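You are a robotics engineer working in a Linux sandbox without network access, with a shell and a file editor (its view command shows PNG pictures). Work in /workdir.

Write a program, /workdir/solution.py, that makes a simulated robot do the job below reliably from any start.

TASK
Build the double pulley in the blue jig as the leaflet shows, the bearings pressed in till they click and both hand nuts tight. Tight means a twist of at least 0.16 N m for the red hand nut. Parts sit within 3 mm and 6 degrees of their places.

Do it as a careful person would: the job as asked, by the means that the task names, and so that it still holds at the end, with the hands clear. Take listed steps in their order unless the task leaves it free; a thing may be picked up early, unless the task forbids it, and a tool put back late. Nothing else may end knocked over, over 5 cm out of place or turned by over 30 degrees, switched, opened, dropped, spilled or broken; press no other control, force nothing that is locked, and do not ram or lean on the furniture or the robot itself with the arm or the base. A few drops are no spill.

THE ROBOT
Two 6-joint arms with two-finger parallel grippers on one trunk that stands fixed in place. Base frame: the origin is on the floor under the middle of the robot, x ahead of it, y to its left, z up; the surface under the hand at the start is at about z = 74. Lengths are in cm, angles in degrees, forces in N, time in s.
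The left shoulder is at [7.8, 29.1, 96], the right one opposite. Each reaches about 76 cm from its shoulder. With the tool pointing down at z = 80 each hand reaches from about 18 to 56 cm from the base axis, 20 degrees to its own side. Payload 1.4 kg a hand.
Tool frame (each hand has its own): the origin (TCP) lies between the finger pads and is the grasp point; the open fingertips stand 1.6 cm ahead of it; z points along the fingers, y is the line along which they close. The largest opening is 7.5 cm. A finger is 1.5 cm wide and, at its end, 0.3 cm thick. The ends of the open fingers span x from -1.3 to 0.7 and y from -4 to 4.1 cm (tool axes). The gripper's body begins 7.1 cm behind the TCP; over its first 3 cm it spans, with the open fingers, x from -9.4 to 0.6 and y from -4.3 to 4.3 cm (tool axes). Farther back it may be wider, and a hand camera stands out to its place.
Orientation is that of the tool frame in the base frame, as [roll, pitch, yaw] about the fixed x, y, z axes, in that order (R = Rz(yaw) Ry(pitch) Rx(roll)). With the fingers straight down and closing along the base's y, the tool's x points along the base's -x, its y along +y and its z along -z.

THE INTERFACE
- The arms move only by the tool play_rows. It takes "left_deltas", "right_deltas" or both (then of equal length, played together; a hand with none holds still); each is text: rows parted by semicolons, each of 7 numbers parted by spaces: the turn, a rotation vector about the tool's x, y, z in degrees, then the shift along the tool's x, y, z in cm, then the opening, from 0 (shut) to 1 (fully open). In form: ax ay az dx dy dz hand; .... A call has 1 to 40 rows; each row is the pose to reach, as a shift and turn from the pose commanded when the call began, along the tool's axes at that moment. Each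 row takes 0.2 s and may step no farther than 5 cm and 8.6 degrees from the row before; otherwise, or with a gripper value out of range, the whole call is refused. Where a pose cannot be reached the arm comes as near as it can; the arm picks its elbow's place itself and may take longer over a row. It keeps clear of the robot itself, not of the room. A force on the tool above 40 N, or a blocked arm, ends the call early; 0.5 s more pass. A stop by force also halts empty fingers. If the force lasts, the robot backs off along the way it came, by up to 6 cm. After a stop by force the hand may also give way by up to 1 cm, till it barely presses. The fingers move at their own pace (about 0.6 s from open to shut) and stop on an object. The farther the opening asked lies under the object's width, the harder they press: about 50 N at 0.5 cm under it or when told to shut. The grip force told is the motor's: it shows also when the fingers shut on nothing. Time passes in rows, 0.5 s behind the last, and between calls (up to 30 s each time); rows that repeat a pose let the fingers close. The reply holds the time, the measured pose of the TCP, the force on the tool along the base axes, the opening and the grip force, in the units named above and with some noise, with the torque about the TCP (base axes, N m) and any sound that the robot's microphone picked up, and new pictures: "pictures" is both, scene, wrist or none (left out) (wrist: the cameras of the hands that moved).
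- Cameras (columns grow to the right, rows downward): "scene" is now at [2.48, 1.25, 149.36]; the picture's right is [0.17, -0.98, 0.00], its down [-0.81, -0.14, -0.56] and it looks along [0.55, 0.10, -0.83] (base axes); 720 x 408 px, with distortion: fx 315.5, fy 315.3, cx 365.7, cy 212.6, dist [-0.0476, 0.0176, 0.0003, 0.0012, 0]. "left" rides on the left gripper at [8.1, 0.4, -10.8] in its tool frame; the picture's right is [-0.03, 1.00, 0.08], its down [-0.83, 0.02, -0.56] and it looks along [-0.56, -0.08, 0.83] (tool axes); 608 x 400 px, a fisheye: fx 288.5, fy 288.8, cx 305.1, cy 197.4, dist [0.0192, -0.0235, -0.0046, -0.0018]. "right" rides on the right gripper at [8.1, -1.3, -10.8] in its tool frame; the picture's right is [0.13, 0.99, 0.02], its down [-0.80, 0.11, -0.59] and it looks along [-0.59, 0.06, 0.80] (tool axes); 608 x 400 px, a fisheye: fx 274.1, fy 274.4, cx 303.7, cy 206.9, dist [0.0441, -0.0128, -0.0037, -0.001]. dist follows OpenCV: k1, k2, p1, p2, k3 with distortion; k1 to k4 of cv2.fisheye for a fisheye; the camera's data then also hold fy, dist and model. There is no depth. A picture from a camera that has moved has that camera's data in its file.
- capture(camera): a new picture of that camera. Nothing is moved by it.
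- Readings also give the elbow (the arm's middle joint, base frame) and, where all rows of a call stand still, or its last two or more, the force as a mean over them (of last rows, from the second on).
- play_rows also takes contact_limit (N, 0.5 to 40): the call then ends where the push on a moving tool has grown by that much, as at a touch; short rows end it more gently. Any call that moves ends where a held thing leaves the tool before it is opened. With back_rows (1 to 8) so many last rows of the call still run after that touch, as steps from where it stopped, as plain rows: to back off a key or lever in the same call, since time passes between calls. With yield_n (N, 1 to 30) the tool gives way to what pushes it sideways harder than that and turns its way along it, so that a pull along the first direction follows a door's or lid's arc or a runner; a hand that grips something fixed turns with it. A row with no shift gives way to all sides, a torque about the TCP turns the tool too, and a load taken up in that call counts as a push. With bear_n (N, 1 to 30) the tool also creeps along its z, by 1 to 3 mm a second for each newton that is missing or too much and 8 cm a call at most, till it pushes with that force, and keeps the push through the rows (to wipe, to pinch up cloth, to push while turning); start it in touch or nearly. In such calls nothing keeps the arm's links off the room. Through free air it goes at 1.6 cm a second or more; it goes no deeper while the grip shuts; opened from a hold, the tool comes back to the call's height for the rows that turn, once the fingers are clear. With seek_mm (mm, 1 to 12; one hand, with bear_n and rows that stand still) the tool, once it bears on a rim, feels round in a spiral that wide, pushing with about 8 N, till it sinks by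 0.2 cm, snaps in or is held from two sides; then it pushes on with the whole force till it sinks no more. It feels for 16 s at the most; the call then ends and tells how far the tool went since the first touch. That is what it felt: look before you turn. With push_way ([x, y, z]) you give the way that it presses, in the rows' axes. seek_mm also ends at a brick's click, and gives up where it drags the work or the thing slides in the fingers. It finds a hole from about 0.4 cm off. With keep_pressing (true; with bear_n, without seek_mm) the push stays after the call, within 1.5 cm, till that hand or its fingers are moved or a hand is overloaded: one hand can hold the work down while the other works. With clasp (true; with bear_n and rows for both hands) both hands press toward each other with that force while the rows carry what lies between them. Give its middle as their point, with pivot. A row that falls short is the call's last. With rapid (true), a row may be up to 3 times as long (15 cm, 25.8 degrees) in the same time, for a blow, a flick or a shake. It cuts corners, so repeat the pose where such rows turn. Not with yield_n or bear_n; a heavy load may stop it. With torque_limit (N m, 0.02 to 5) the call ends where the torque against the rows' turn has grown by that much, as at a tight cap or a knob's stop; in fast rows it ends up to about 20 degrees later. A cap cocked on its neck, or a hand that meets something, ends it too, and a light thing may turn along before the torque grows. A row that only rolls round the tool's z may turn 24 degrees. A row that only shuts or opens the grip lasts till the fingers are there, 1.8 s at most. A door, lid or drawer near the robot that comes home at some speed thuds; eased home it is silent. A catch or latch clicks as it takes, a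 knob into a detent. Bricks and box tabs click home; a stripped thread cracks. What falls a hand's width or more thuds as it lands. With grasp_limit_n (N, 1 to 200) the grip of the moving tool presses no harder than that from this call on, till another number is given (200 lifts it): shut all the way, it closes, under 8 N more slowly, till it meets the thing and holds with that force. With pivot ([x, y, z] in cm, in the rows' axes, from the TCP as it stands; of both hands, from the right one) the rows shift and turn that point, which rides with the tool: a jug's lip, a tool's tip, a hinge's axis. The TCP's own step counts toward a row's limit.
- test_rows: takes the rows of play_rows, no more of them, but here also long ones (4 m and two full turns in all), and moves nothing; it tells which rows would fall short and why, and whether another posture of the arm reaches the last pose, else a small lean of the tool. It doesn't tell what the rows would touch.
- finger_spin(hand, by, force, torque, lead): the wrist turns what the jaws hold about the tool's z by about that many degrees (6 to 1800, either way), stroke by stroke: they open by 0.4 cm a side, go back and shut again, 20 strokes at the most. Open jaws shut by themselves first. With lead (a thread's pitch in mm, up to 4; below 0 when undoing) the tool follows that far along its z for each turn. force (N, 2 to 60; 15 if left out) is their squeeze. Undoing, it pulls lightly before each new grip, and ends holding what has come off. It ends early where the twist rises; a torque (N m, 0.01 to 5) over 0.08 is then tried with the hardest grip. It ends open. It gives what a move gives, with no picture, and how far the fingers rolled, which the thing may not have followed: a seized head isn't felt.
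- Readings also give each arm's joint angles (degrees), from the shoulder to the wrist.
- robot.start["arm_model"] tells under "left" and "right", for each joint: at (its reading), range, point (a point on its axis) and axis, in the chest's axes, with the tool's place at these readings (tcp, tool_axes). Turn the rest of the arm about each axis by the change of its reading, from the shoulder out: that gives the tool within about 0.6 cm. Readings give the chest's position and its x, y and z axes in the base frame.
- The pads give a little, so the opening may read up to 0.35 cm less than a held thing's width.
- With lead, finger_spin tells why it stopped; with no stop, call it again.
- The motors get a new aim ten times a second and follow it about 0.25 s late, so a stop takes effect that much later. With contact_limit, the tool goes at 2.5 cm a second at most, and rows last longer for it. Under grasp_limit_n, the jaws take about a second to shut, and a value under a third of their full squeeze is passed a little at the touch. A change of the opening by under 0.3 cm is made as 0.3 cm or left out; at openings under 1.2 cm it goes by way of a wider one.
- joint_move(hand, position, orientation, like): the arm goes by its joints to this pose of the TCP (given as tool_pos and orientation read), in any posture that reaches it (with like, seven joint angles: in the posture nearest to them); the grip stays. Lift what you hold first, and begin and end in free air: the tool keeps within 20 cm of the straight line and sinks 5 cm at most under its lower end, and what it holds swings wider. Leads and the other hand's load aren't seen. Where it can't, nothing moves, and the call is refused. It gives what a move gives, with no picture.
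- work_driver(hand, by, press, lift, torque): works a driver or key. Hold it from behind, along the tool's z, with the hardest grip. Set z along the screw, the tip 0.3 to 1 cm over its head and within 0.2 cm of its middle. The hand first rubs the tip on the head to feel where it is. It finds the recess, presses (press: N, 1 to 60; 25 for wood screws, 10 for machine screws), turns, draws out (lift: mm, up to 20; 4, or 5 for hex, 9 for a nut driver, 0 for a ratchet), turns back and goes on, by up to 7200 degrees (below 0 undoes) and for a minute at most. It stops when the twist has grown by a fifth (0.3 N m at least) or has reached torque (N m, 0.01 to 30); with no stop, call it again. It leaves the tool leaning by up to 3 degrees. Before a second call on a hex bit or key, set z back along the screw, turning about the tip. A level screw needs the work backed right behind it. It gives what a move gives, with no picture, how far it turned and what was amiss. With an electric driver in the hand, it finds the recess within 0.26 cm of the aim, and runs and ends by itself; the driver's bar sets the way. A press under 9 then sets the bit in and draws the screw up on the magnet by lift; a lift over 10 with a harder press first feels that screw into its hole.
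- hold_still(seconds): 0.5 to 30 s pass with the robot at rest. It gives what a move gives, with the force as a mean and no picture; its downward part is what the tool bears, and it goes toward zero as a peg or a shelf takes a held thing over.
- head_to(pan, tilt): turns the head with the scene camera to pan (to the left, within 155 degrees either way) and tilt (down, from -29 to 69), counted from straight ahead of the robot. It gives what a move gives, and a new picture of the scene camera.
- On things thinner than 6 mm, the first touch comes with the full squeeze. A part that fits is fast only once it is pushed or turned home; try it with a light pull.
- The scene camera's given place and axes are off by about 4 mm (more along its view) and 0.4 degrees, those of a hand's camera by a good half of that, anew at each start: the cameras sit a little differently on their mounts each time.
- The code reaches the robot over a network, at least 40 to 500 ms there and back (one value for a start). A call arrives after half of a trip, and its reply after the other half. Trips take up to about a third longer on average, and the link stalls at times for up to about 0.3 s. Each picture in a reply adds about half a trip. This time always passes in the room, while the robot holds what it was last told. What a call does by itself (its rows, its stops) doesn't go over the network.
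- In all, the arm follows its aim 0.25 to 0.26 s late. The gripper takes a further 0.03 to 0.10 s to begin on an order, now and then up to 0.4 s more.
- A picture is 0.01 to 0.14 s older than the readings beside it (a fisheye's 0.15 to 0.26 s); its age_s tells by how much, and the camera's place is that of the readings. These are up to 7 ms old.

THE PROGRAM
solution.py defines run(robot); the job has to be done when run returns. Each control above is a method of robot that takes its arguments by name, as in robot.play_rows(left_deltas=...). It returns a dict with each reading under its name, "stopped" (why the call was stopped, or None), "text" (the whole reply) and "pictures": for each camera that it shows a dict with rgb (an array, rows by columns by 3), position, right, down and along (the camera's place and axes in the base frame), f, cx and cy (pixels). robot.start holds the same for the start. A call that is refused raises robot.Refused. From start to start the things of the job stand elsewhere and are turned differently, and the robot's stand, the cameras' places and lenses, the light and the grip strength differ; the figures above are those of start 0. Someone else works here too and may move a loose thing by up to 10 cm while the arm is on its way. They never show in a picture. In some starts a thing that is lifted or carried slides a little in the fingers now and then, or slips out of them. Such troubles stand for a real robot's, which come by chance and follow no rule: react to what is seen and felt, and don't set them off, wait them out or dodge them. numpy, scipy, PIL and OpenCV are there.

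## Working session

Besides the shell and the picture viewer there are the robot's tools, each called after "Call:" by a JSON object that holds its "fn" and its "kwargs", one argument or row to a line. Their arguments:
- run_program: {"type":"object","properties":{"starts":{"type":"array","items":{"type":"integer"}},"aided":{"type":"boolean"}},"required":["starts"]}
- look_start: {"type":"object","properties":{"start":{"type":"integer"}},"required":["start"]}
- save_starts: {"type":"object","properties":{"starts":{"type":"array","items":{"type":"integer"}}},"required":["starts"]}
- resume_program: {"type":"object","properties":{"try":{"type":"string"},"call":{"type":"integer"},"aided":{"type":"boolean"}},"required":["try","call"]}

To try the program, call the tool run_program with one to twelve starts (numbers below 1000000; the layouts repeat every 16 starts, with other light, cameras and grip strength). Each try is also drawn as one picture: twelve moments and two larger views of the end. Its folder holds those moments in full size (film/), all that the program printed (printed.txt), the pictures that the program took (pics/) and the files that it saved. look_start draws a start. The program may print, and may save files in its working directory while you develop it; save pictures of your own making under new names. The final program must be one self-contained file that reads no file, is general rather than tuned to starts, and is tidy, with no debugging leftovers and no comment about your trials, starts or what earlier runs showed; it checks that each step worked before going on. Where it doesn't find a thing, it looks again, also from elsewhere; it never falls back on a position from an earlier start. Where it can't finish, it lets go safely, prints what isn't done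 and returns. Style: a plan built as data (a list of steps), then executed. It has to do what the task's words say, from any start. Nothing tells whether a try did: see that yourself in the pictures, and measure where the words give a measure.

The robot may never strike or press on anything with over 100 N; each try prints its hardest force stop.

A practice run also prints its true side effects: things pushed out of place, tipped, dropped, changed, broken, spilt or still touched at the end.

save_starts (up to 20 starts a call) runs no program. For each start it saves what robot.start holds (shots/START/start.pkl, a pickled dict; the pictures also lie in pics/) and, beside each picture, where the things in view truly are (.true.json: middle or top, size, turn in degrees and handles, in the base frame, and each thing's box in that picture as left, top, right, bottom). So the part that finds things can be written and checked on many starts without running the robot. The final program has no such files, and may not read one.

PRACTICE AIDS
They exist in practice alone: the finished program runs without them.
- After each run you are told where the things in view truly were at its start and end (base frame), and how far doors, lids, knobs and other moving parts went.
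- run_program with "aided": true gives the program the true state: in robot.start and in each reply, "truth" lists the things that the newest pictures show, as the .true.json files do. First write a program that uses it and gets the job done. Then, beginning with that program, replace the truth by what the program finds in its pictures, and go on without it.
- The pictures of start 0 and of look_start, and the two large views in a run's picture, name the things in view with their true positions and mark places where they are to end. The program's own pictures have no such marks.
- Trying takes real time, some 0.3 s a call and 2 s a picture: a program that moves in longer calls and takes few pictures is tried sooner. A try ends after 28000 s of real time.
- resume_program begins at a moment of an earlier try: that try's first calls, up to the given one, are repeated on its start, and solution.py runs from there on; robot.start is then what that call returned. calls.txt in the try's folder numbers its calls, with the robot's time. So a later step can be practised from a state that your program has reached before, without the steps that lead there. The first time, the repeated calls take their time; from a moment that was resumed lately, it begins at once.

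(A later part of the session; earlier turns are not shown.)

View /workdir/dev/v0.png

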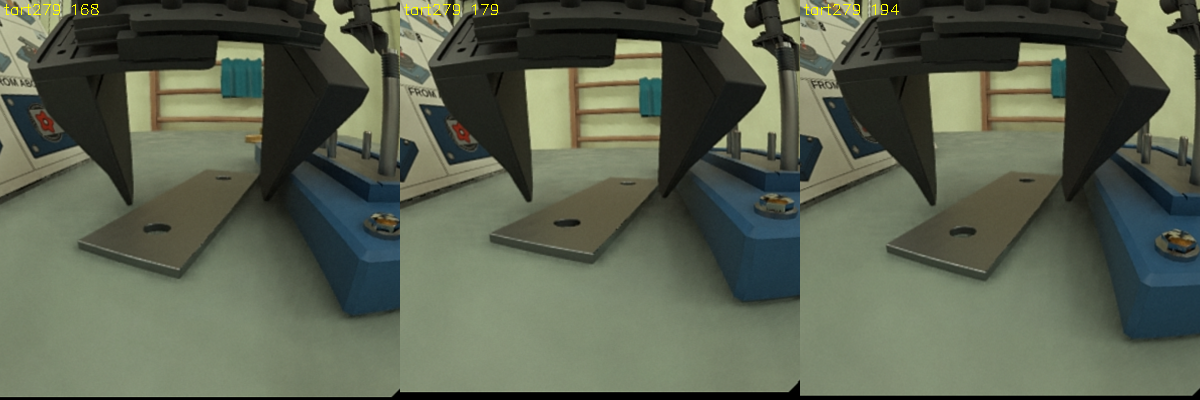

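```bash
cd /workdir && wc -l src/*.py && cat src/l_skills.py
```

```text
    89 src/a_geometry.py
    86 src/b_shapes.py
    81 src/b_sizes.py
    51 src/c_picture.py
   179 src/d_tracking.py
    61 src/e_kinematics.py
   234 src/f_belief.py
   216 src/g_robot.py
   126 src/h_eyes.py
   225 src/i_search.py
   192 src/j_workplace.py
   281 src/k_planner.py
   460 src/l_skills.py
    58 src/m_plan.py
  2339 total
# --------------------------------------------------------------------------------------
# Handling the parts.
# --------------------------------------------------------------------------------------


@dataclass
class Seat:
    """Where a part belongs. Heights are those of its foot over the studded plate's."""
    height: float
    mouth: float  # the height at which it has to find a pin or a rim on its way down
    lean: float  # how far it may seem to lean when it lies right
    play: float = 0.6  # how far aside it can be once it is past a mouth
    short: float = 0.0  # how much higher it may stay till it is pressed or screwed down


SEATS = {
    PLATE: Seat(0.0, 0.52, lean=1.4, play=0.3),
    GUARD: Seat(PLATE_TOP, 2.05, lean=5),
    BUSH: Seat(PLATE_TOP, STUD_TOP, lean=10),
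    WHEEL: Seat(1.2, STUD_TOP, lean=5),
    BEARING: Seat(2.65, STUD_TOP, lean=14, short=0.65),
    SPACER: Seat(3.65, STUD_TOP, lean=14),
    COVER: Seat(4.65, STUD_TOP, lean=3),
    NUT: Seat(5.9, STUD_TOP, lean=8, short=0.28),
}
BUSH_TOP, NUT_HOME, THREAD = 2.55, 5.05, 0.15
SNUG, TIGHT = 0.12, 0.4  # twists in N m; the second is the 0.16 asked for and an allowance for the joints' friction
ON_BEARING = Grip(BEARING.height, 0.0, 1.4)
# How far a held thing, and a bearing in the mouth of its wheel, may stir from one look to the next.
IN_FINGERS = np.r_[0.02, 0.01, 0.02, np.radians([0.4, 1.0, 0.4])]
IN_WHEEL = spread(0.005, 0.04, 0.5, 0)


class Fitter:
    def __init__(self, robot):
        self.body = Body(robot)
        self.belief, self.workplace = self.body.belief, Workplace(self.body)
        self.fitted, self.clicked, self.snug, self.tried = {}, set(), set(), []

    # Looking.

    def watch(self, arm, thing, stir=spread(0.04, 0.0, 0.0, 0.6)):
        view = View(self.body, arm.side)
        view.follow(thing, stir)
        return view

    def watch_load(self, arm):
        """Make sure that the held thing is still there, and see how it sits in the fingers."""
        if not self.holds(arm):
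            raise Setback(f"the {arm.held.kind.name} slipped out of the fingers")
        view, pinch = View(self.body, arm.side), arm.place @ pose(PINCH)
        gripped = arm.held.kind.height - apply(inverse(arm.load), FINGERTIPS)[:, 2].min()
        view.catch_up(arm.held, 8 * IN_FINGERS, pinch, drops=np.arange(1.0, gripped, 0.5))
        view.follow(arm.held, IN_FINGERS, pinch)

    @staticmethod
    def holds(arm):
        return arm.held is not None and arm.opening > arm.held_width - 0.45

    def survey(self):
        self.workplace.survey()

    # Taking and leaving.

    def take(self, carry):
        thing, arm, name = carry.thing, self.body.use(carry.side), carry.thing.kind.name
        planned = self.belief.place(thing) @ carry.hold
        self.tried.append(planned)
        arm.travel(planned, carry.grip.gap)
        view = self.watch(arm, thing)
        self.workplace.review(view)
        if thing.missing or np.abs(difference(self.belief.place(thing) @ carry.hold, planned) / spread(1.5, 1.5, 15, 15)).max() > 1:
            raise Setback(f"the {name} is not where it was")
        self.close_in(arm, thing, carry.grip, carry.hold, seen=view.shows(thing))
        self.grasp(arm, thing, carry.grip)
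        arm.glide(arm.within_reach(shifted(arm.place, 3 * Z)), stride=0.7)
        self.watch_load(arm)
        return arm

    def close_in(self, arm, thing, grip, hold, seen):
        """Bring the open fingers down around a thing, checking the way by eye.
        It may be hidden from near by only if it has just been seen from above."""
        place = self.belief.relative(thing, None).place
        tips = apply(place @ hold, FINGERTIPS)[:, 2].min()
        hold = inverse(place) @ shifted(place @ hold, max(0.1 - tips, 0) * Z)
        held_up = np.clip(0.25 - tips, 0, 0.15)  # the table may stop the fingertips so much short
        height = clearance = apply(place, thing.kind.rims * self.belief.scale)[:, 2].max() - tips + 0.9
        for attempt in range(9):
            arm.glide(shifted(self.belief.place(thing) @ hold, height * Z), stride=1.0 if height else 0.5)
            view = self.watch(arm, thing)
            seen = seen or view.shows(thing, surprise=9)
            if height and (view.misses(thing) or not seen):
                thing.missing = True
                raise Setback(f"the {thing.kind.name} does not show between the fingers")
            error = difference(arm.place, self.belief.place(thing) @ hold)[:3]
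            error[2] -= np.clip(error[2], 0, held_up)
            if not height and np.abs(error).max() < 0.14 + 0.007 * attempt ** 2:
                return
            blocked = np.abs(error[:2]).max() > 0.35 + 0.05 * attempt if height else error[2] > 0.6
            if blocked and not height and attempt > 2 and arm.gap > grip.width * self.belief.scale + 1:
                arm.gap -= 0.4  # a finger may be landing on something beside the part
            height = clearance if blocked else 0.0
        raise Setback(f"the fingers do not get round the {thing.kind.name}")

    def grasp(self, arm, thing, grip):
        arm.shut()
        if abs(arm.opening - grip.width * self.belief.scale) > grip.leeway:
            width = arm.opening
            arm.open(grip.gap)
            raise Setback(f"the fingers shut to {width:.1f} cm, which does not suit the {thing.kind.name}")
        load, pinch = self.belief.relative(thing, arm.side), pose(apply(arm.place, PINCH))
        across = self.belief.place(thing)[:3, np.abs(load.place[1, :3]).argmax()]
        skew = wrapped(heading(arm.place[:3, 1]) - heading(across), 180) * any(grip.skews)
        self.belief.put(thing, arm.side, Estimate(inverse(arm.place) @ spin(pinch[:3, 3], skew) @ arm.place) @ load)
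        arm.held, arm.grip, arm.held_width, self.workplace.handled = thing, grip, arm.opening, thing
        self.belief.unsettle(thing, spread(0.12, 0.02, 0.7, 3.0), pinch)
        View(self.body, arm.side).follow(thing, spread(0.03, 0.01, 0.3, 1.2), pinch)

    def release(self, arm):
        thing = arm.held
        self.belief.hand_over(thing, None)
        arm.open(arm.grip.gap)
        return thing

    def set_down(self, arm, place):
        arm.travel(place @ inverse(arm.load))
        for height, stride in ((1.2, 1.0), (-0.1, 0.25)):
            self.watch_load(arm)
            arm.glide(shifted(place @ inverse(arm.load), height * Z), stride)
        self.release(arm)
        arm.rise()

    def move_over(self, carry):
        """Stand a thing at another place on the table."""
        arm, thing = self.take(carry), carry.thing
        _, place = Planner(self.workplace).leave(arm, carry.goal, lift=2.5)
        self.set_down(arm, place)
        self.belief.lay(thing, pose(self.belief.place(thing)[:3, 3] * [1, 1, 0], place[:3, :3]))
        if not self.watch(arm, thing).shows(thing):
            raise Setback(f"the {thing.kind.name} does not stand where it was put")
        self.workplace.handled = None

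    def draw_out(self, thing):
        """Deal with a thing that the fingers cannot get round: the drilled plate can be drawn into the open by a hole."""
        drag = Planner(self.workplace).drag(thing) if thing.kind is COVER else Carry(np.inf, thing)
        self.workplace.handled = thing
        if drag.cost > UNFIT:
            raise Setback(f"no hand can get at the {thing.kind.name}")
        arm, shift = self.body.use(drag.side), (drag.goal - self.belief.place(thing))[:3, 3]
        self.tried.append(self.belief.place(thing) @ drag.hold)
        arm.travel(self.tried[-1], 0.0)
        for height, push in ((1.5, 0.0), (0.5, 0.0), (-0.3, 2.0)):
            self.watch(arm, thing)
            arm.glide(shifted(self.belief.place(thing) @ drag.hold, height * Z), 0.3 + height / 3, push)
        arm.glide(shifted(arm.place, shift), stride=0.3, push=2.0)
        arm.rise()

    def stand_up_strays(self):
        """Bring whatever has fallen back upright on the table. From upside down, that takes two turns."""
        for _ in range(5):
            self.workplace.account()
            strays = self.workplace.strays()
            if not strays:
                return
            carry, self.workplace.handled = Planner(self.workplace).righting(strays[0]), strays[0]
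            if carry.cost > UNFIT:
                self.draw_out(carry.thing)
            else:
                self.take(carry)
            self.let_go()
        raise Setback("a fallen part does not stand up")

    def gather(self):
        """Move the parts that the pulley would later bar the hand from."""
        self.stand_up_strays()
        for thing in self.workplace.loose():
            if thing.missing or thing.kind is PLATE:
                continue
            now, later = Planner(self.workplace), Planner(self.workplace, finished=True)
            place = self.belief.place(thing)
            if later.carry(thing, place, place).cost > now.carry(thing, place, place).cost + 12:
                carry = now.relay(thing, self.seat(thing.kind, 0), later)
                if carry.cost < UNFIT:
                    self.move_over(carry)

    # Fitting.

    @property
    def base(self):
        return self.fitted.get((PLATE, 0), self.workplace.jig)

    def seat_estimate(self, kind, stud, height=None):
        height = (SEATS[kind].height if height is None else height) + (FLOOR if self.base.kind is JIG else 0)
        return self.belief.frame(self.base) @ self.belief.scaled(pose([stud * STUD, 0, height]))

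    def seat(self, kind, stud, height=None):
        return self.seat_estimate(kind, stud, height).place

    def landing(self, kind, stud):
        return self.seat(kind, stud, SEATS[kind].height + SEATS[kind].short)

    def fetch(self, kind, stud):
        """Get a part of a kind into a hand that can bring it to its seat, if need be by way of the table."""
        for _ in range(4):
            self.stand_up_strays()
            things = self.workplace.supply(kind)
            if self.workplace.strays():
                continue
            planner, seat = Planner(self.workplace), self.landing(kind, stud)
            direct = min((planner.carry(thing, self.belief.place(thing), seat) for thing in things), key=lambda c: c.cost)
            relay = planner.relay(direct.thing, seat, planner)
            if min(direct.cost, relay.cost) > UNFIT:
                self.draw_out(direct.thing)
            elif direct.cost <= relay.cost:
                return self.take(direct)
            else:
                self.move_over(relay)
        raise Setback(f"the {kind.name} does not come within reach")

    def fit(self, kind, stud):
        """Put a part of a kind on its seat: on one of the studs (1 or -1) or midway between them (0)."""
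        if self.fell_into_place(kind, stud):
            return
        arm, seat = self.fetch(kind, stud), SEATS[kind]
        cost, landing = Planner(self.workplace).leave(arm, self.landing(kind, stud), lift=7)
        if cost > UNFIT:
            raise Setback(f"the {kind.name} sits badly in the fingers")
        turned = inverse(self.landing(kind, stud)) @ landing

        def goal(height):
            return self.seat(kind, stud, height) @ turned

        self.tried.append(landing @ inverse(arm.load))
        arm.travel(landing @ inverse(arm.load))
        self.watch_load(arm)
        if not self.enter(arm, goal, seat.mouth, attempts=5):
            raise Setback(f"the {kind.name} does not go on")
        if kind is WHEEL:
            self.enter(arm, goal, BUSH_TOP, attempts=1)
        if kind is NUT:
            arm.orbit(arm.place, goal(seat.height)[:3, 3], -30 * eased(10), push=1.5)
        else:
            self.slide_down(arm, goal, seat.height + seat.short)
        if not self.confirm(arm, self.release(arm), stud, seat.short):
            raise Setback(f"the {kind.name} does not lie on its seat")

    def fell_into_place(self, kind, stud):
        """Whether a part that was lost over its seat has come to lie on it."""
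        landing, seat = self.landing(kind, stud), SEATS[kind]
        self.workplace.account(landing)
        for thing in self.workplace.at_hand(kind):
            off = inverse(landing) @ self.belief.place(thing)
            askew = 0 if stud else abs(wrapped(heading(off[:3, 0]), 180))
            if np.abs(off[:3, 3]).max() < 0.5 + seat.short / 2 and tilt(off) < seat.lean + 2 and askew < 8:
                return self.confirm(self.body.in_use, thing, stud, seat.short)
        return False

    def offset(self, thing, goal):
        return difference(self.belief.place(thing), goal)

    def enter(self, arm, goal, mouth, attempts):
        """Lower the held thing past a height at which it has to find a pin or a rim. Returns whether it got past."""
        thing, seat, drift = arm.held, SEATS[arm.held.kind], np.zeros(3)
        depth, sure_depth = min(mouth - seat.height, 1.0), min(mouth - seat.height - seat.short, 1.0)

        def lower():
            arm.glide(shifted(goal(mouth - depth), -drift) @ inverse(arm.load), stride=0.15)

        def passed():
            self.watch_base(arm)
            offset = self.offset(thing, goal(mouth))
            return offset[2] < -sure_depth / 2 and np.abs(offset[:2]).max() < seat.play

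        for attempt in range(attempts):
            for _ in range(3):
                arm.glide(goal(mouth + 0.65) @ inverse(arm.load))
                self.watch_base(arm)
                if np.abs(self.offset(thing, goal(mouth))[:2]).max() < 0.25:
                    break
            lower()
            if passed():
                return True
            miss = self.offset(thing, goal(mouth))[:3]
            drift += miss * [1, 1, 0] / (attempt + 2)
            if abs(miss[2]) < depth / 2 and thing.kind is not PLATE:
                resting = self.seat_estimate(thing.kind, 0, mouth - 0.04).inverse() @ self.belief.frame(thing)
                self.belief.settle(resting, spread(np.inf, 0.08, np.inf, np.inf))
            level = mouth + self.offset(thing, goal(mouth))[2] - 0.15 * depth
            arm.rub(goal(level) @ inverse(arm.load), push=1.0 + depth, radius=0.35 + 0.07 * attempt,
                    twist=min(12 / thing.kind.reach, 5) if thing.kind.period == 180 else 0)
            if passed():
                return True
            if self.offset(thing, goal(level))[2] < 0:
                lower()
                if passed():
                    return True
        return False

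    def stir_base(self):
        """Allow for the play that the studded plate has in the jig."""
        if self.base.kind is PLATE:
            self.belief.unsettle(self.base, spread(0.05, 0, 0, 0.35))

    def watch_base(self, arm):
        self.stir_base()
        self.watch_load(arm)

    def slide_down(self, arm, goal, height):
        """Lower the held thing along its pin. If it binds because the fingers hold it askew, it will sink once they open."""
        arm.glide(goal(height) @ inverse(arm.load), stride=0.3)
        for push in (2.0, 4.0):
            self.watch_base(arm)
            short = self.offset(arm.held, goal(height))[2]
            if short < 0.35:
                return
            arm.rub(goal(height + short - 0.35) @ inverse(arm.load), push, radius=0.15, twist=0, turns=2)

    def confirm(self, arm, thing, stud, short=0.0):
        """Rise and see whether a thing lies on its seat, or at most so far short of it. If so, it counts as fitted."""
        kind, belief = thing.kind, self.belief
        turned = Estimate(pose(axes=turn(Z, heading(belief.relative(thing, self.base).place[:3, 0]))))
        belief.put(thing, thing.carrier, belief.frame(thing.carrier).inverse() @ self.seat_estimate(kind, stud) @ turned)
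        belief.unsettle(thing, spread(0.1, 0.2 + short / 3, 1.5 + 5 * short, 1.5))
        arm.rise()
        self.stir_base()
        shown = self.watch(arm, thing, spread(0.03, 0.05, 0.4, 0.5)).shows(thing)
        seated = (self.seat_estimate(kind, stud) @ turned).inverse() @ belief.frame(thing)
        if not shown or (np.abs(seated.place[:3, 3]) > 0.27 + short * Z).any() or tilt(seated.place) > SEATS[kind].lean:
            return False
        across, upward = 0.2 if kind is PLATE else 0.05, 0.1 if kind is NUT else 0.04
        belief.settle(seated, spread(across, upward + short, 0.4 + 20 * short, np.inf))
        belief.hand_over(thing, self.base)
        self.fitted[kind, stud], self.workplace.handled = thing, None
        return True

    # Pressing the bearings in.

    def press(self, stud):
        """Push a bearing down, with a fingertip on either side of the stud, until it clicks.
        A light push settles it and firm ones send it home. While it is cocked, they go to its high side."""
        bearing, tip = self.fitted[BEARING, stud], FINGERTIPS[0] - 0.15 * X
        _, side, pitch, yaw = Planner(self.workplace).sweep(self.belief.place(bearing), ON_BEARING, 0)
        arm, axes, ahead, shift = self.body.use(side), tool_axes(yaw, pitch), turn(Z, yaw) @ X, 0.0
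        firm = min(24 + 2 * len(self.tried), 32)

        def over(height):
            top = self.belief.relative(bearing, self.base).place[2, 3] / self.belief.scale + BEARING.height
            return pose(self.seat(BEARING, stud, top)[:3, 3] + shift * ahead + height * Z - axes @ tip, axes)

        self.tried.append(over(0))
        arm.travel(over(0), 2.8)
        for force in (8, firm, firm, firm):
            if stud not in self.clicked:
                self.watch(arm, bearing, IN_WHEEL)
                lean = np.degrees(self.belief.place(bearing)[:3, 2] @ ahead)
                shift = -0.45 * np.sign(lean) if abs(lean) > 4 else 0.0
                self.straddle(arm, bearing, over)
                if arm.push(tip, force):
                    self.clicked.add(stud)
                arm.open(2.8)
        if stud not in self.clicked:
            raise Setback("the bearing did not click")
        if not self.confirm(arm, bearing, stud):
            raise Setback("the bearing does not lie on its seat")

    def straddle(self, arm, bearing, over):
        """Set the fingertips on a bearing; `over` gives the tool's pose for a height above it."""
        def look():
            self.watch(arm, bearing, IN_WHEEL)
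            return np.abs(difference(arm.place, over(0))[:3])

        for attempt in range(5):
            arm.glide(over(0.6), stride=0.7)
            if look()[:2].max() < 0.3 + 0.1 * attempt:
                arm.gap = ON_BEARING.gap
                arm.glide(over(-0.1), stride=0.15)
                if (look() / [1, 1, 2]).max() < 0.16 + 0.04 * attempt:
                    return
        raise Setback("the fingertips do not get on the bearing")

    # Screwing the nuts down.

    def tighten(self, stud):
        """Screw a hand nut down stroke by stroke: briskly while it runs free, then with feeling."""
        nut, grip = self.fitted[NUT, stud], GRIPS[NUT][0]
        planner, place = Planner(self.workplace), self.belief.place(nut)
        span = 144 if planner.sweep(place, grip, 144)[0] < planner.sweep(place, grip, 72)[0] + 4 else 72
        _, side, pitch, first = planner.sweep(place, grip, span)
        arm = self.body.use(side)

        def axis():
            return self.belief.place(nut)[:3, 3]

        def hold(yaw):
            return pose(axis()) @ grip.hold(self.belief.scale, yaw, pitch)

        def aligned():
            return first - 28 + wrapped(heading(self.belief.place(nut)[:3, 0]) - first + 28, NUT.period)

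        self.tried.append(hold(aligned()))
        arm.travel(hold(aligned()), grip.gap)
        for _ in range(3600 // span):
            self.watch(arm, nut, spread(0.01, 0.03, 0.1, 1.5))
            for _ in range(3):
                arm.glide(hold(aligned()))
                if np.abs(difference(arm.place, hold(aligned()))[:3]).max() < 0.25:
                    break
            yaw = aligned()
            arm.shut()
            if abs(arm.opening - grip.width * self.belief.scale) > grip.leeway:
                raise Setback("the fingers missed the hand nut")
            before = arm.place
            tight = self.stroke(arm, nut, hold(yaw), yaw - first + span)
            by = np.degrees(difference(arm.place, before)[5])
            screwed = Estimate(pose(by / 360 * THREAD * Z, turn(Z, by)))
            self.belief.put(nut, self.base, self.belief.relative(nut, self.base) @ screwed)
            self.stir_base()
            arm.open(grip.gap)
            if tight:
                arm.rise()
                shown = self.watch(arm, nut, spread(0.01, 0.03, 0.1, 3)).shows(nut)
                if not shown or self.belief.relative(nut, self.base).place[2, 3] > (NUT_HOME + 0.25) * self.belief.scale:
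                    raise Setback("the hand nut does not sit on the plate")
                return
            back = aligned() - yaw - by
            arm.orbit(hold(yaw + by), axis(), back * np.r_[eased(int(abs(back) / 5.2) + 1), 1])
        raise Setback("the hand nut does not get tight")

    def stroke(self, arm, nut, start, room):
        """Turn the gripped nut clockwise by about as much as there is room. Returns whether it is tight."""
        axis, idle, stopped = self.belief.place(nut)[:3, 3], max(arm.twist, 0), None
        if nut in self.snug:
            for by in np.arange(1.5, min(room + 10, 36), 1.5):
                if arm.orbit(start, axis, [-by], push=3.0):
                    raise Setback("the hand was stopped at the hand nut")
                if arm.twist - idle > TIGHT:
                    return True
        else:
            stopped = arm.orbit(start, axis, -np.arange(4, room + 2, 4), push=2.5, torque_limit=0.2)
        (self.snug.add if stopped or arm.twist - idle > SNUG else self.snug.discard)(nut)
        return False

    # Ending.

    def let_go(self):
        """Leave both hands empty and clear of everything."""
        for arm in self.body.arms.values():
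            if self.holds(arm):
                self.set_down(arm, Planner(self.workplace).resting(arm))
            elif arm.held:
                self.release(arm)
            elif not arm.gap:
                arm.open(arm.opening + 2)
            arm.rise()

    def withdraw(self):
        for arm in self.body.arms.values():
            arm.park()
```

```bash
cd /workdir && cat src/k_planner.py src/m_plan.py
```

```text
# --------------------------------------------------------------------------------------
# Choosing an arm and a hold. Every choice has a cost, and the cheapest is taken.
# --------------------------------------------------------------------------------------

UNFIT = 60.0  # from this cost on, a choice is not to be tried
CAMERA = np.array([8.4, 0, -11.4])
PITCHES = np.arange(0, 51, 5)
LOW_PITCHES = (-30, 48)  # between these the hand clears the table while its fingertips touch it


@dataclass(eq=False)
class Grip:
    """A way to take a part: with the fingertips so far above its foot, at a spot of this width."""
    low: float
    width: float
    gap: float
    yaws: tuple = (0,)
    rolls: tuple = (0,)
    along: float = 0.0
    steepest: float = 50.0  # at a greater pitch the camera sees the part's seat too flat
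    skews: tuple = (0,)  # turns by which the fingers may come askew; shutting them turns the part straight
    leeway: float = 0.35  # how far from the width the shut fingers may stop

    def hold(self, scale, yaw, pitch, roll=0.0):
        """The tool's pose in the part's frame."""
        axes = turn(Z, yaw) @ turn(X, roll) @ tool_axes(0, pitch)
        height = self.low * scale - ((FINGERTIPS - PINCH) @ axes[2]).min() - self.width / 2 * abs(axes[2, 1])
        return pose([self.along * scale, 0, height] - axes @ PINCH, axes)


GRIPS = {
    PLATE: [Grip(2.6, 0.9, 4.0, yaws=tuple(range(0, 360, 15)), along=STUD, steepest=30)],
    GUARD: [Grip(2.7, 1.35, 3.5, yaws=(90,)), Grip(2.7, 4.15, 6.0),
            Grip(2.2, 1.35, 5.5, yaws=(90,), skews=(-30, -20, 20, 30))],
    BUSH: [Grip(1.15, 1.62, 3.5)],
    WHEEL: [Grip(0.4, 6.9, FULL_OPENING)],
    BEARING: [Grip(0.2, 2.45, 4.0)],
    SPACER: [Grip(0.2, 1.78, 3.5)],
    COVER: [Grip(-0.05, 4.32, 5.7, rolls=(-4, 0, 4)),
            Grip(-0.05, 4.32, 7.0, rolls=(-4, 0, 4), skews=(-28, -20, -10, 10, 20, 28))],
    NUT: [Grip(1.13, 3.9, 6.0, steepest=28), Grip(1.13, 3.9, 6.0, yaws=(180,), along=0.9, steepest=0)],
}
BY_FLANGE = Grip(-0.1, 2.5, 4.2)


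def stray_grips(kind, scale):
    """Grips for a part that lies anyhow, each with the pose in the part about whose y the hand may be pitched."""
    ways = [(grip, [grip.along, 0, grip.low + 0.7], 0) for grip in ([BY_FLANGE] if kind is BUSH else GRIPS[kind])]
    if kind is not PLATE:
        ways.append((Grip(0, kind.height, kind.height + 2), kind.middle, 90))
    for (grip, point, roll), skew in itertools.product(ways, (-30, -15, 0, 15, 30) if kind.reach < 3 else (0,)):
        on_faces = kind is GUARD or roll == 90
        gap, leeway = min(grip.gap + 0.03 * abs(skew), FULL_OPENING), min(0.7 * grip.width, 1.2)
        yield replace(grip, gap=gap, skews=(skew * on_faces,), leeway=leeway), pose(np.multiply(point, scale), turn(X, roll + skew))


def hand_spheres(gap):
    """Spheres that fill the fingers, the gripper, the wrist and the camera, as rows of centre and radius."""
    rows = [[*CAMERA, 2.3], [-4.4, 0, -16.6, 4.5], [-4.4, 0, -24, 5]]
    rows += [[x, 3.0 * side, -9.8, 3.0] for x in (-6.5, -2.3) for side in BOTH]
    for z, count in ((1.45, 2), (0.8, 3), (0, 3), (-1, 4), (-2, 4), (-3.2, 4), (-5, 5)):
        radius = np.interp(z, FINGER_FRONT[4:, 1], FINGER_FRONT[4:, 0]) / 2
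        front = np.interp(z, FINGER_PAD[3:, 1], FINGER_PAD[3:, 0])
        rows += [[x, side * (gap / 2 + radius), z, radius]
                 for x in np.linspace(front + radius, FINGER_PAD[0, 0] - radius, count) for side in BOTH]
    return np.array(rows)


@dataclass
class Block:
    """An obstacle: a box around a pose, with its upright edges rounded."""
    place: np.ndarray
    half: np.ndarray
    corner: float = 0.0

    def distance(self, points):
        beyond = np.abs(apply(inverse(self.place), points)) - self.half + [self.corner, self.corner, 0]
        aside = np.linalg.norm(np.maximum(beyond[..., :2], 0), axis=-1) + np.minimum(beyond[..., :2].max(axis=-1), 0)
        both = np.stack([aside - self.corner, beyond[..., 2]])
        return np.linalg.norm(np.maximum(both, 0), axis=0) + np.minimum(both.max(axis=0), 0)


ROBOT_SHELF = Block(pose([0, 0, 85]), np.array([18, 42, 15]))


@dataclass
class Carry:
    """How to bring a thing to a pose with one hand."""
    cost: float
    thing: Thing
    side: str = None
    grip: Grip = None
    hold: np.ndarray = None
    goal: np.ndarray = None


class Planner:
    """Rates tool poses in the workplace as it is now, or with the finished pulley in the jig."""

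    def __init__(self, workplace, finished=False):
        self.workplace, self.belief, self.rated = workplace, workplace.belief, {}
        self.blocks, scale = [ROBOT_SHELF], self.belief.scale
        for thing in self.belief.known():
            for prism in thing.kind.prisms if thing.carrier not in SHOULDERS else []:
                half = np.r_[np.ptp(prism.loops[0], axis=0), prism.high - prism.low] / 2 * scale
                corner = half[:2].min() * (len(prism.loops[0]) > 16)
                self.blocks.append(Block(self.belief.place(thing) @ pose(prism.centre * scale), half, corner))
        if workplace.rest is not None:
            self.blocks.append(Block(self.belief.place(None) @ workplace.rest @ pose(-0.9 * Z), np.array([5.5, 4, 0.4]), 3))
        if finished:
            self.blocks.append(Block(self.belief.place(workplace.jig) @ pose(4.7 * Z), np.array([8.1, 3.5, 4.7]), 3.5))

    def awkwardness(self, side, tools):
        """The cost of the arm's posture at tool poses: near its joints' ends, or stretched."""
        angles = self.belief.angles_for(side, tools)
        margin = joint_margin(angles)
        return (np.maximum(14 - margin, 0) ** 2 / 25 + np.maximum(58 - angles[:, 2], 0) ** 2 / 120
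                + np.maximum(38 - angles[:, 2], 0) ** 2 / 4 + (angles[:, 5] / 90) ** 2 + UNFIT * (margin < 1.5))

    def crowding(self, tools, gap):
        """The cost of what the hand comes near at tool poses."""
        spheres = hand_spheres(gap)
        centres, radii = spheres[:, :3] @ tools[:, :3, :3].transpose(0, 2, 1) + tools[:, None, :3, 3], spheres[:, 3]
        heights = centres[..., 2] - self.belief.table
        distances = [0.87 * self.workplace.to_leaflet[cells(centres)] + 0.45 * heights, heights + 9 * (spheres[:, 2] > 0.5)]
        distances += [block.distance(centres) for block in self.blocks if block.distance(tools[0, :3, 3]) < 22]
        wanted = np.clip(radii, 0.7, 1.5)
        lacks = np.array([np.maximum(1 - (distance - radii) / wanted, 0).max(axis=1) for distance in distances])
        return (2 * lacks ** 2 + 40 * np.maximum(lacks - 1, 0)).sum(axis=0)

    def staleness(self, tools):
        """The cost of being like a tool pose that was tried in vain."""
        gaps = (tools[:, None] - np.reshape(self.workplace.failed, (-1, 4, 4))) / [0.4, 0.4, 0.4, 4]
        return 4 * np.exp(-np.square(gaps).sum(axis=(2, 3))).sum(axis=1)

    def costs(self, side, tools, gap, lift):
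        """The cost of working at tool poses and of rising from them by so much."""
        flat = tools.reshape(-1, 4, 4)
        costs = np.maximum(self.awkwardness(side, flat), self.awkwardness(side, pose(lift * Z) @ flat))
        rolled = np.degrees(np.abs(flat[:, 2, 1])) / 4
        costs += ((pitch_of(flat) - 15) / 20) ** 2 + np.minimum(rolled ** 2, 20 + rolled) + self.staleness(flat)
        if (costs < UNFIT).any():
            costs[costs < UNFIT] += self.crowding(flat[costs < UNFIT], gap)
        return costs.reshape(tools.shape[:-2])

    def rate(self, side, kind, grip, place, skews=(0,)):
        """All holds of a grip, and their costs with the part at a pose. Holds in a column are alike for the part."""
        key = side, grip, place.tobytes(), skews
        if key not in self.rated:
            turns = np.array(list(itertools.product(range(0, 360, kind.period or 15), skews)))
            holds = [grip.hold(self.belief.scale, *angles) for angles in itertools.product(grip.yaws, PITCHES, grip.rolls)]
            holds = np.array([pose(axes=turn(Z, angle)) @ holds for angle in turns.sum(axis=1)])
            if np.linalg.norm((place - self.belief.place(self.workplace.jig))[:2, 3]) < 6:
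                costs = 2 * self.costs(side, place @ holds, grip.gap, lift=7) + np.maximum(pitch_of(holds) - grip.steepest, 0)
            else:
                costs = self.costs(side, place @ holds, grip.gap, lift=2.5)
            self.rated[key] = holds, costs + 0.35 * np.abs(turns[:, 1:])
        return self.rated[key]

    def carry(self, thing, start, goal):
        """The best way to bring a thing from one pose to another with one hand."""
        options = []
        for side, grip in itertools.product(SHOULDERS, GRIPS[thing.kind]):
            holds, taking = self.rate(side, thing.kind, grip, start, grip.skews)
            totals = taking + self.rate(side, thing.kind, grip, goal)[1].min(axis=0)
            if start[2, 3] < self.belief.table + 0.5:
                # Rolled, a hand touches the bare table with one finger while the other is still too high.
                totals += 300 * np.abs(holds[..., 2, 1])
            options.append(Carry(totals.min(), thing, side, grip, holds[np.unravel_index(totals.argmin(), totals.shape)], goal))
        return min(options, key=lambda option: option.cost)

    def leave(self, arm, place, lift):
        """The cost and the best of the poses that look the same as a given one, for the thing in a hand."""
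        places = np.array([place @ pose(axes=turn(Z, yaw)) for yaw in range(0, 360, arm.held.kind.period or 10)])
        costs = self.costs(arm.side, places @ inverse(arm.load), arm.grip.gap, lift)
        return costs.min(), places[costs.argmin()]

    def free_points(self, kind):
        """Points on the bare table, spread over the arms' reach, with room for a part and the fingers."""
        points = GROUND[::6, ::6] + (self.belief.table + 0.5) * Z
        inland = depth_in(self.workplace.area)[::6, ::6]
        room = np.min([inland, *(block.distance(points) for block in self.blocks)], axis=0)
        merit = np.minimum(room - kind.reach, 4) + ramp(inland, 0, 10) - np.linalg.norm((points[..., :2] - [38, 0]) / [15, 30], axis=-1)
        merit[room < min(kind.reach + 1, room.max())] = -np.inf
        for _ in range(10):
            point = points[np.unravel_index(merit.argmax(), merit.shape)]
            if np.isfinite(merit.max()):
                yield point - 0.5 * Z
            merit[np.linalg.norm(points - point, axis=-1) < 7] = -np.inf

    def relay(self, thing, goal, later):
        """The best first leg of a way that leads by a place on the table; `later` rates taking it up again."""
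        options = [Carry(np.inf, thing)]
        for point, yaw in itertools.product(later.free_points(thing.kind), range(0, thing.kind.period or 1, 30)):
            place = pose(point, turn(Z, yaw))
            options.append(self.carry(thing, self.belief.place(thing), place))
            options[-1].cost += max(self.carry(thing, place, goal).cost, later.carry(thing, place, place).cost / 2)
            options[-1].cost += 4 + 5 * thing.kind.raised
        return min(options, key=lambda option: option.cost)

    def drag(self, cover):
        """The best way to draw the drilled plate toward open table, with a corner of the shut fingers in one of its holes.
        The hand goes sideways, since going ahead would wedge its fingers against the table."""
        place, inland, options = self.belief.place(cover), depth_in(self.workplace.area), []
        others = [block for block in self.blocks if block.distance(apply(place, COVER.middle)) > 0]
        for side, stud, way in itertools.product(SHOULDERS, BOTH, range(0, 360, 15)):
            hole, shift = apply(place, self.belief.scale * np.array([stud * STUD, 0, COVER.height])), pose(turn(Z, way) @ X * 5)
            ends = np.array([hole, apply(shift, hole)])
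            before, after = np.minimum(np.min([inland[cells(ends)], *(block.distance(ends) for block in others)], axis=0), 9)
            tools = np.array([pose(hole, tool_axes(way + aside, pitch)) @ pose(-FINGERTIPS[0])
                              for aside in (-90, -80, 80, 90) for pitch in (20, 28, 36, 44)])
            costs = self.costs(side, np.array([tools, shift @ tools]), 0.0, lift=2.5).mean(axis=0) + 4 * (5 + before - after)
            options.append(Carry(costs.min() + before, cover, side, None, inverse(place) @ tools[costs.argmin()], shift @ place))
        return min(options, key=lambda option: option.cost)

    def righting(self, thing):
        """The best way to take a thing that lies askew: if it can be, so that the hand can then turn it upright."""
        kind, place, options = thing.kind, self.belief.place(thing), [Carry(np.inf, thing)]
        for grip, spot in stray_grips(kind, self.belief.scale):
            yaws = {sum(turns) % 360 for turns in itertools.product(grip.yaws, range(0, 360, kind.period or 5), (0, 180))}
            holds = np.array([spot @ pose(axes=tool_axes(0, pitch)) @ pose(-PINCH) for pitch in range(-180, 180, 4)])
            holds = np.vstack([spin(spot[:3, 3], yaw) @ holds for yaw in yaws])
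            tools, beyond = place @ holds, pitch_of(holds) - np.clip(pitch_of(holds), *LOW_PITCHES)
            lean = np.degrees(np.arccos(np.cos(np.radians(beyond)) * spot[2, 2]))
            on_table = (place @ spot)[2, 3] < self.belief.table + 1.6
            drawbacks = 0.35 * (lean - max(tilt(place) - 90, 0)) + (wrapped(tilt(spot), 90) / 12) ** 2
            drawbacks += on_table * 100 * np.abs(tools[:, 2, 1])
            apt = (tools[:, 2, 2] < -0.6) & (drawbacks < UNFIT)
            for side in SHOULDERS if apt.any() else ():
                costs = self.costs(side, tools[apt], grip.gap, lift=2.5)
                costs = np.where(costs < UNFIT, (costs + drawbacks[apt]) / 2, costs)
                options.append(Carry(costs.min(), thing, side, grip, holds[apt][costs.argmin()], place))
        return min(options, key=lambda option: option.cost)

    def resting(self, arm):
        """The best pose in which to lay the held thing on the table, as nearly upright as the hand can turn it.
        If that leaves it on its side, it is laid where a hand can take it for the next turn."""
        kind, load, scale, options = arm.held.kind, arm.load, self.belief.scale, []
        upright, spare = pitch_of(inverse(load)), 4.5 * max(apply(inverse(load), PINCH)[2] - 1.2, 0)
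        axes = tool_axes(0, np.clip(upright, LOW_PITCHES[0] - spare, LOW_PITCHES[1] + spare))
        if kind.height < kind.reach and abs(load[1, 2]) > 0.7:
            # A flat thing that is held by its faces is leaned so far that it tips on to its foot.
            leanings = [turn(X, roll) @ tool_axes(0, pitch_of(arm.place)) for roll in (-35, 35)]
            axes = min(leanings, key=lambda axes: tilt(pose(axes=axes) @ load))
        lowest = (np.vstack([apply(load, kind.rims * scale), FINGERTIPS]) @ axes[2]).min()
        tool = pose(-(axes @ apply(load, kind.middle * scale)) * [1, 1, 0] - lowest * Z, axes)
        retake = tool if tilt(tool @ load) < 14 else pose(tool[:3, 3], tool_axes(heading(-(tool @ load)[:3, 2]), 45))
        for point in self.free_points(kind):
            spots = np.array([pose(point, turn(Z, yaw)) for yaw in range(0, 360, 15)])
            later = np.min([self.costs(side, spots @ retake, arm.grip.gap, lift=2.5) for side in SHOULDERS], axis=0)
            costs = self.costs(arm.side, spots @ tool, arm.grip.gap, lift=2.5) + np.minimum(later, 30) + 0.3 * len(options)
            options.append((costs.min(), spots[costs.argmin()] @ tool @ load))
        return min(options, key=lambda option: option[0])[1]

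    def viewpoints(self, point, kind):
        """An arm, and tool poses from which its camera sees a thing at a point from near by and from different sides."""
        yaws, stances = np.arange(0, 360, 15), [(20, 0, 4), (20, 0, 8), (30, 7, 5), (35, 14, 7)]
        tools = np.array([[pose(point, turn(Z, yaw)) @ pose([-back, 0, kind.reach + up], tool_axes(0, pitch))
                           for pitch, back, up in stances] for yaw in yaws])
        radii = {side: np.linalg.norm((point - shoulder)[:2]) for side, shoulder in SHOULDERS.items()}
        side, chosen = min((side for side in radii if radii[side] > 22), key=radii.get), []
        sight_lines = np.linspace(point, tools[..., :3, :3] @ CAMERA + tools[..., :3, 3], 20)[1 + int(kind.reach):]
        hidden = np.min([block.distance(sight_lines) for block in self.blocks], axis=(0, 1)) < -0.2
        costs = self.costs(side, tools, FULL_OPENING, lift=2.5) + 1.5 * np.arange(len(stances)) + 25 * hidden
        while len(chosen) < 3 and costs.min() < UNFIT:
            best = np.unravel_index(costs.argmin(), costs.shape)
            chosen.append(tools[best])
            costs += 20 * ramp(np.abs(wrapped(yaws - yaws[best[0]])), 60, 0)[:, None]
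        return side, chosen

    def sweep(self, place, grip, span):
        """The cost, arm, pitch and first yaw with which a hand best goes clockwise round a part by a span."""
        options, yaws = [], np.arange(-180, 180, 12)
        for side, pitch in itertools.product(SHOULDERS, (5, 10, 15, 20, 25, 30)):
            holds = np.array([grip.hold(self.belief.scale, yaw, pitch) for yaw in yaws])
            costs = self.costs(side, pose(place[:3, 3]) @ holds, grip.gap, lift=1)
            worst = np.max([np.roll(costs, shift) for shift in range(span // 12 + 1)], axis=0)
            options.append((worst.min(), side, pitch, yaws[worst.argmin()]))
        return min(options)


# --------------------------------------------------------------------------------------
# The plan, in the leaflet's order.
# --------------------------------------------------------------------------------------

TRIES = 7


@dataclass
class Step:
    text: str
    action: object
    arguments: tuple = ()


def build_plan():
    def on_both_studs(text, action, *arguments):
        return [Step(text.format(name), action, (*arguments, stud)) for name, stud in (("first", 1), ("second", -1))]

    return [
        Step("find the jig and the parts", Fitter.survey),
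        Step("bring out the parts that lie behind the jig", Fitter.gather),
        Step("lay the studded plate in the jig", Fitter.fit, (PLATE, 0)),
        Step("stand the guard on its pins", Fitter.fit, (GUARD, 0)),
        *on_both_studs("put the {} bush on", Fitter.fit, BUSH),
        *on_both_studs("put the {} wheel on", Fitter.fit, WHEEL),
        *on_both_studs("put the {} bearing on", Fitter.fit, BEARING),
        *on_both_studs("press the {} bearing in till it clicks", Fitter.press),
        *on_both_studs("put the {} spacer on", Fitter.fit, SPACER),
        Step("lay the drilled plate on", Fitter.fit, (COVER, 0)),
        *on_both_studs("put the {} hand nut on", Fitter.fit, NUT),
        *on_both_studs("tighten the {} hand nut", Fitter.tighten),
        Step("make sure that the first hand nut is still tight", Fitter.tighten, (1,)),
        Step("take the hands away", Fitter.withdraw),
    ]


def carry_out(fitter, step):
    """Try a step until it works, beginning each try with empty hands. Returns whether it did."""
    fitter.tried = []
    for _ in range(TRIES):
        try:
            fitter.let_go()
            fitter.workplace.failed = list(fitter.tried)
            step.action(fitter, *step.arguments)
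            return True
        except Setback as setback:
            print(f"To {step.text}: {setback}.")
    return False


def run(robot):
    fitter, plan = Fitter(robot), build_plan()
    for index, step in enumerate(plan):
        if not carry_out(fitter, step):
            carry_out(fitter, plan[-1])
            print("Not done:", "; ".join(left.text for left in plan[index:-1] or plan[-1:]) + ".")
            return
    print("The pulley is built.")
```

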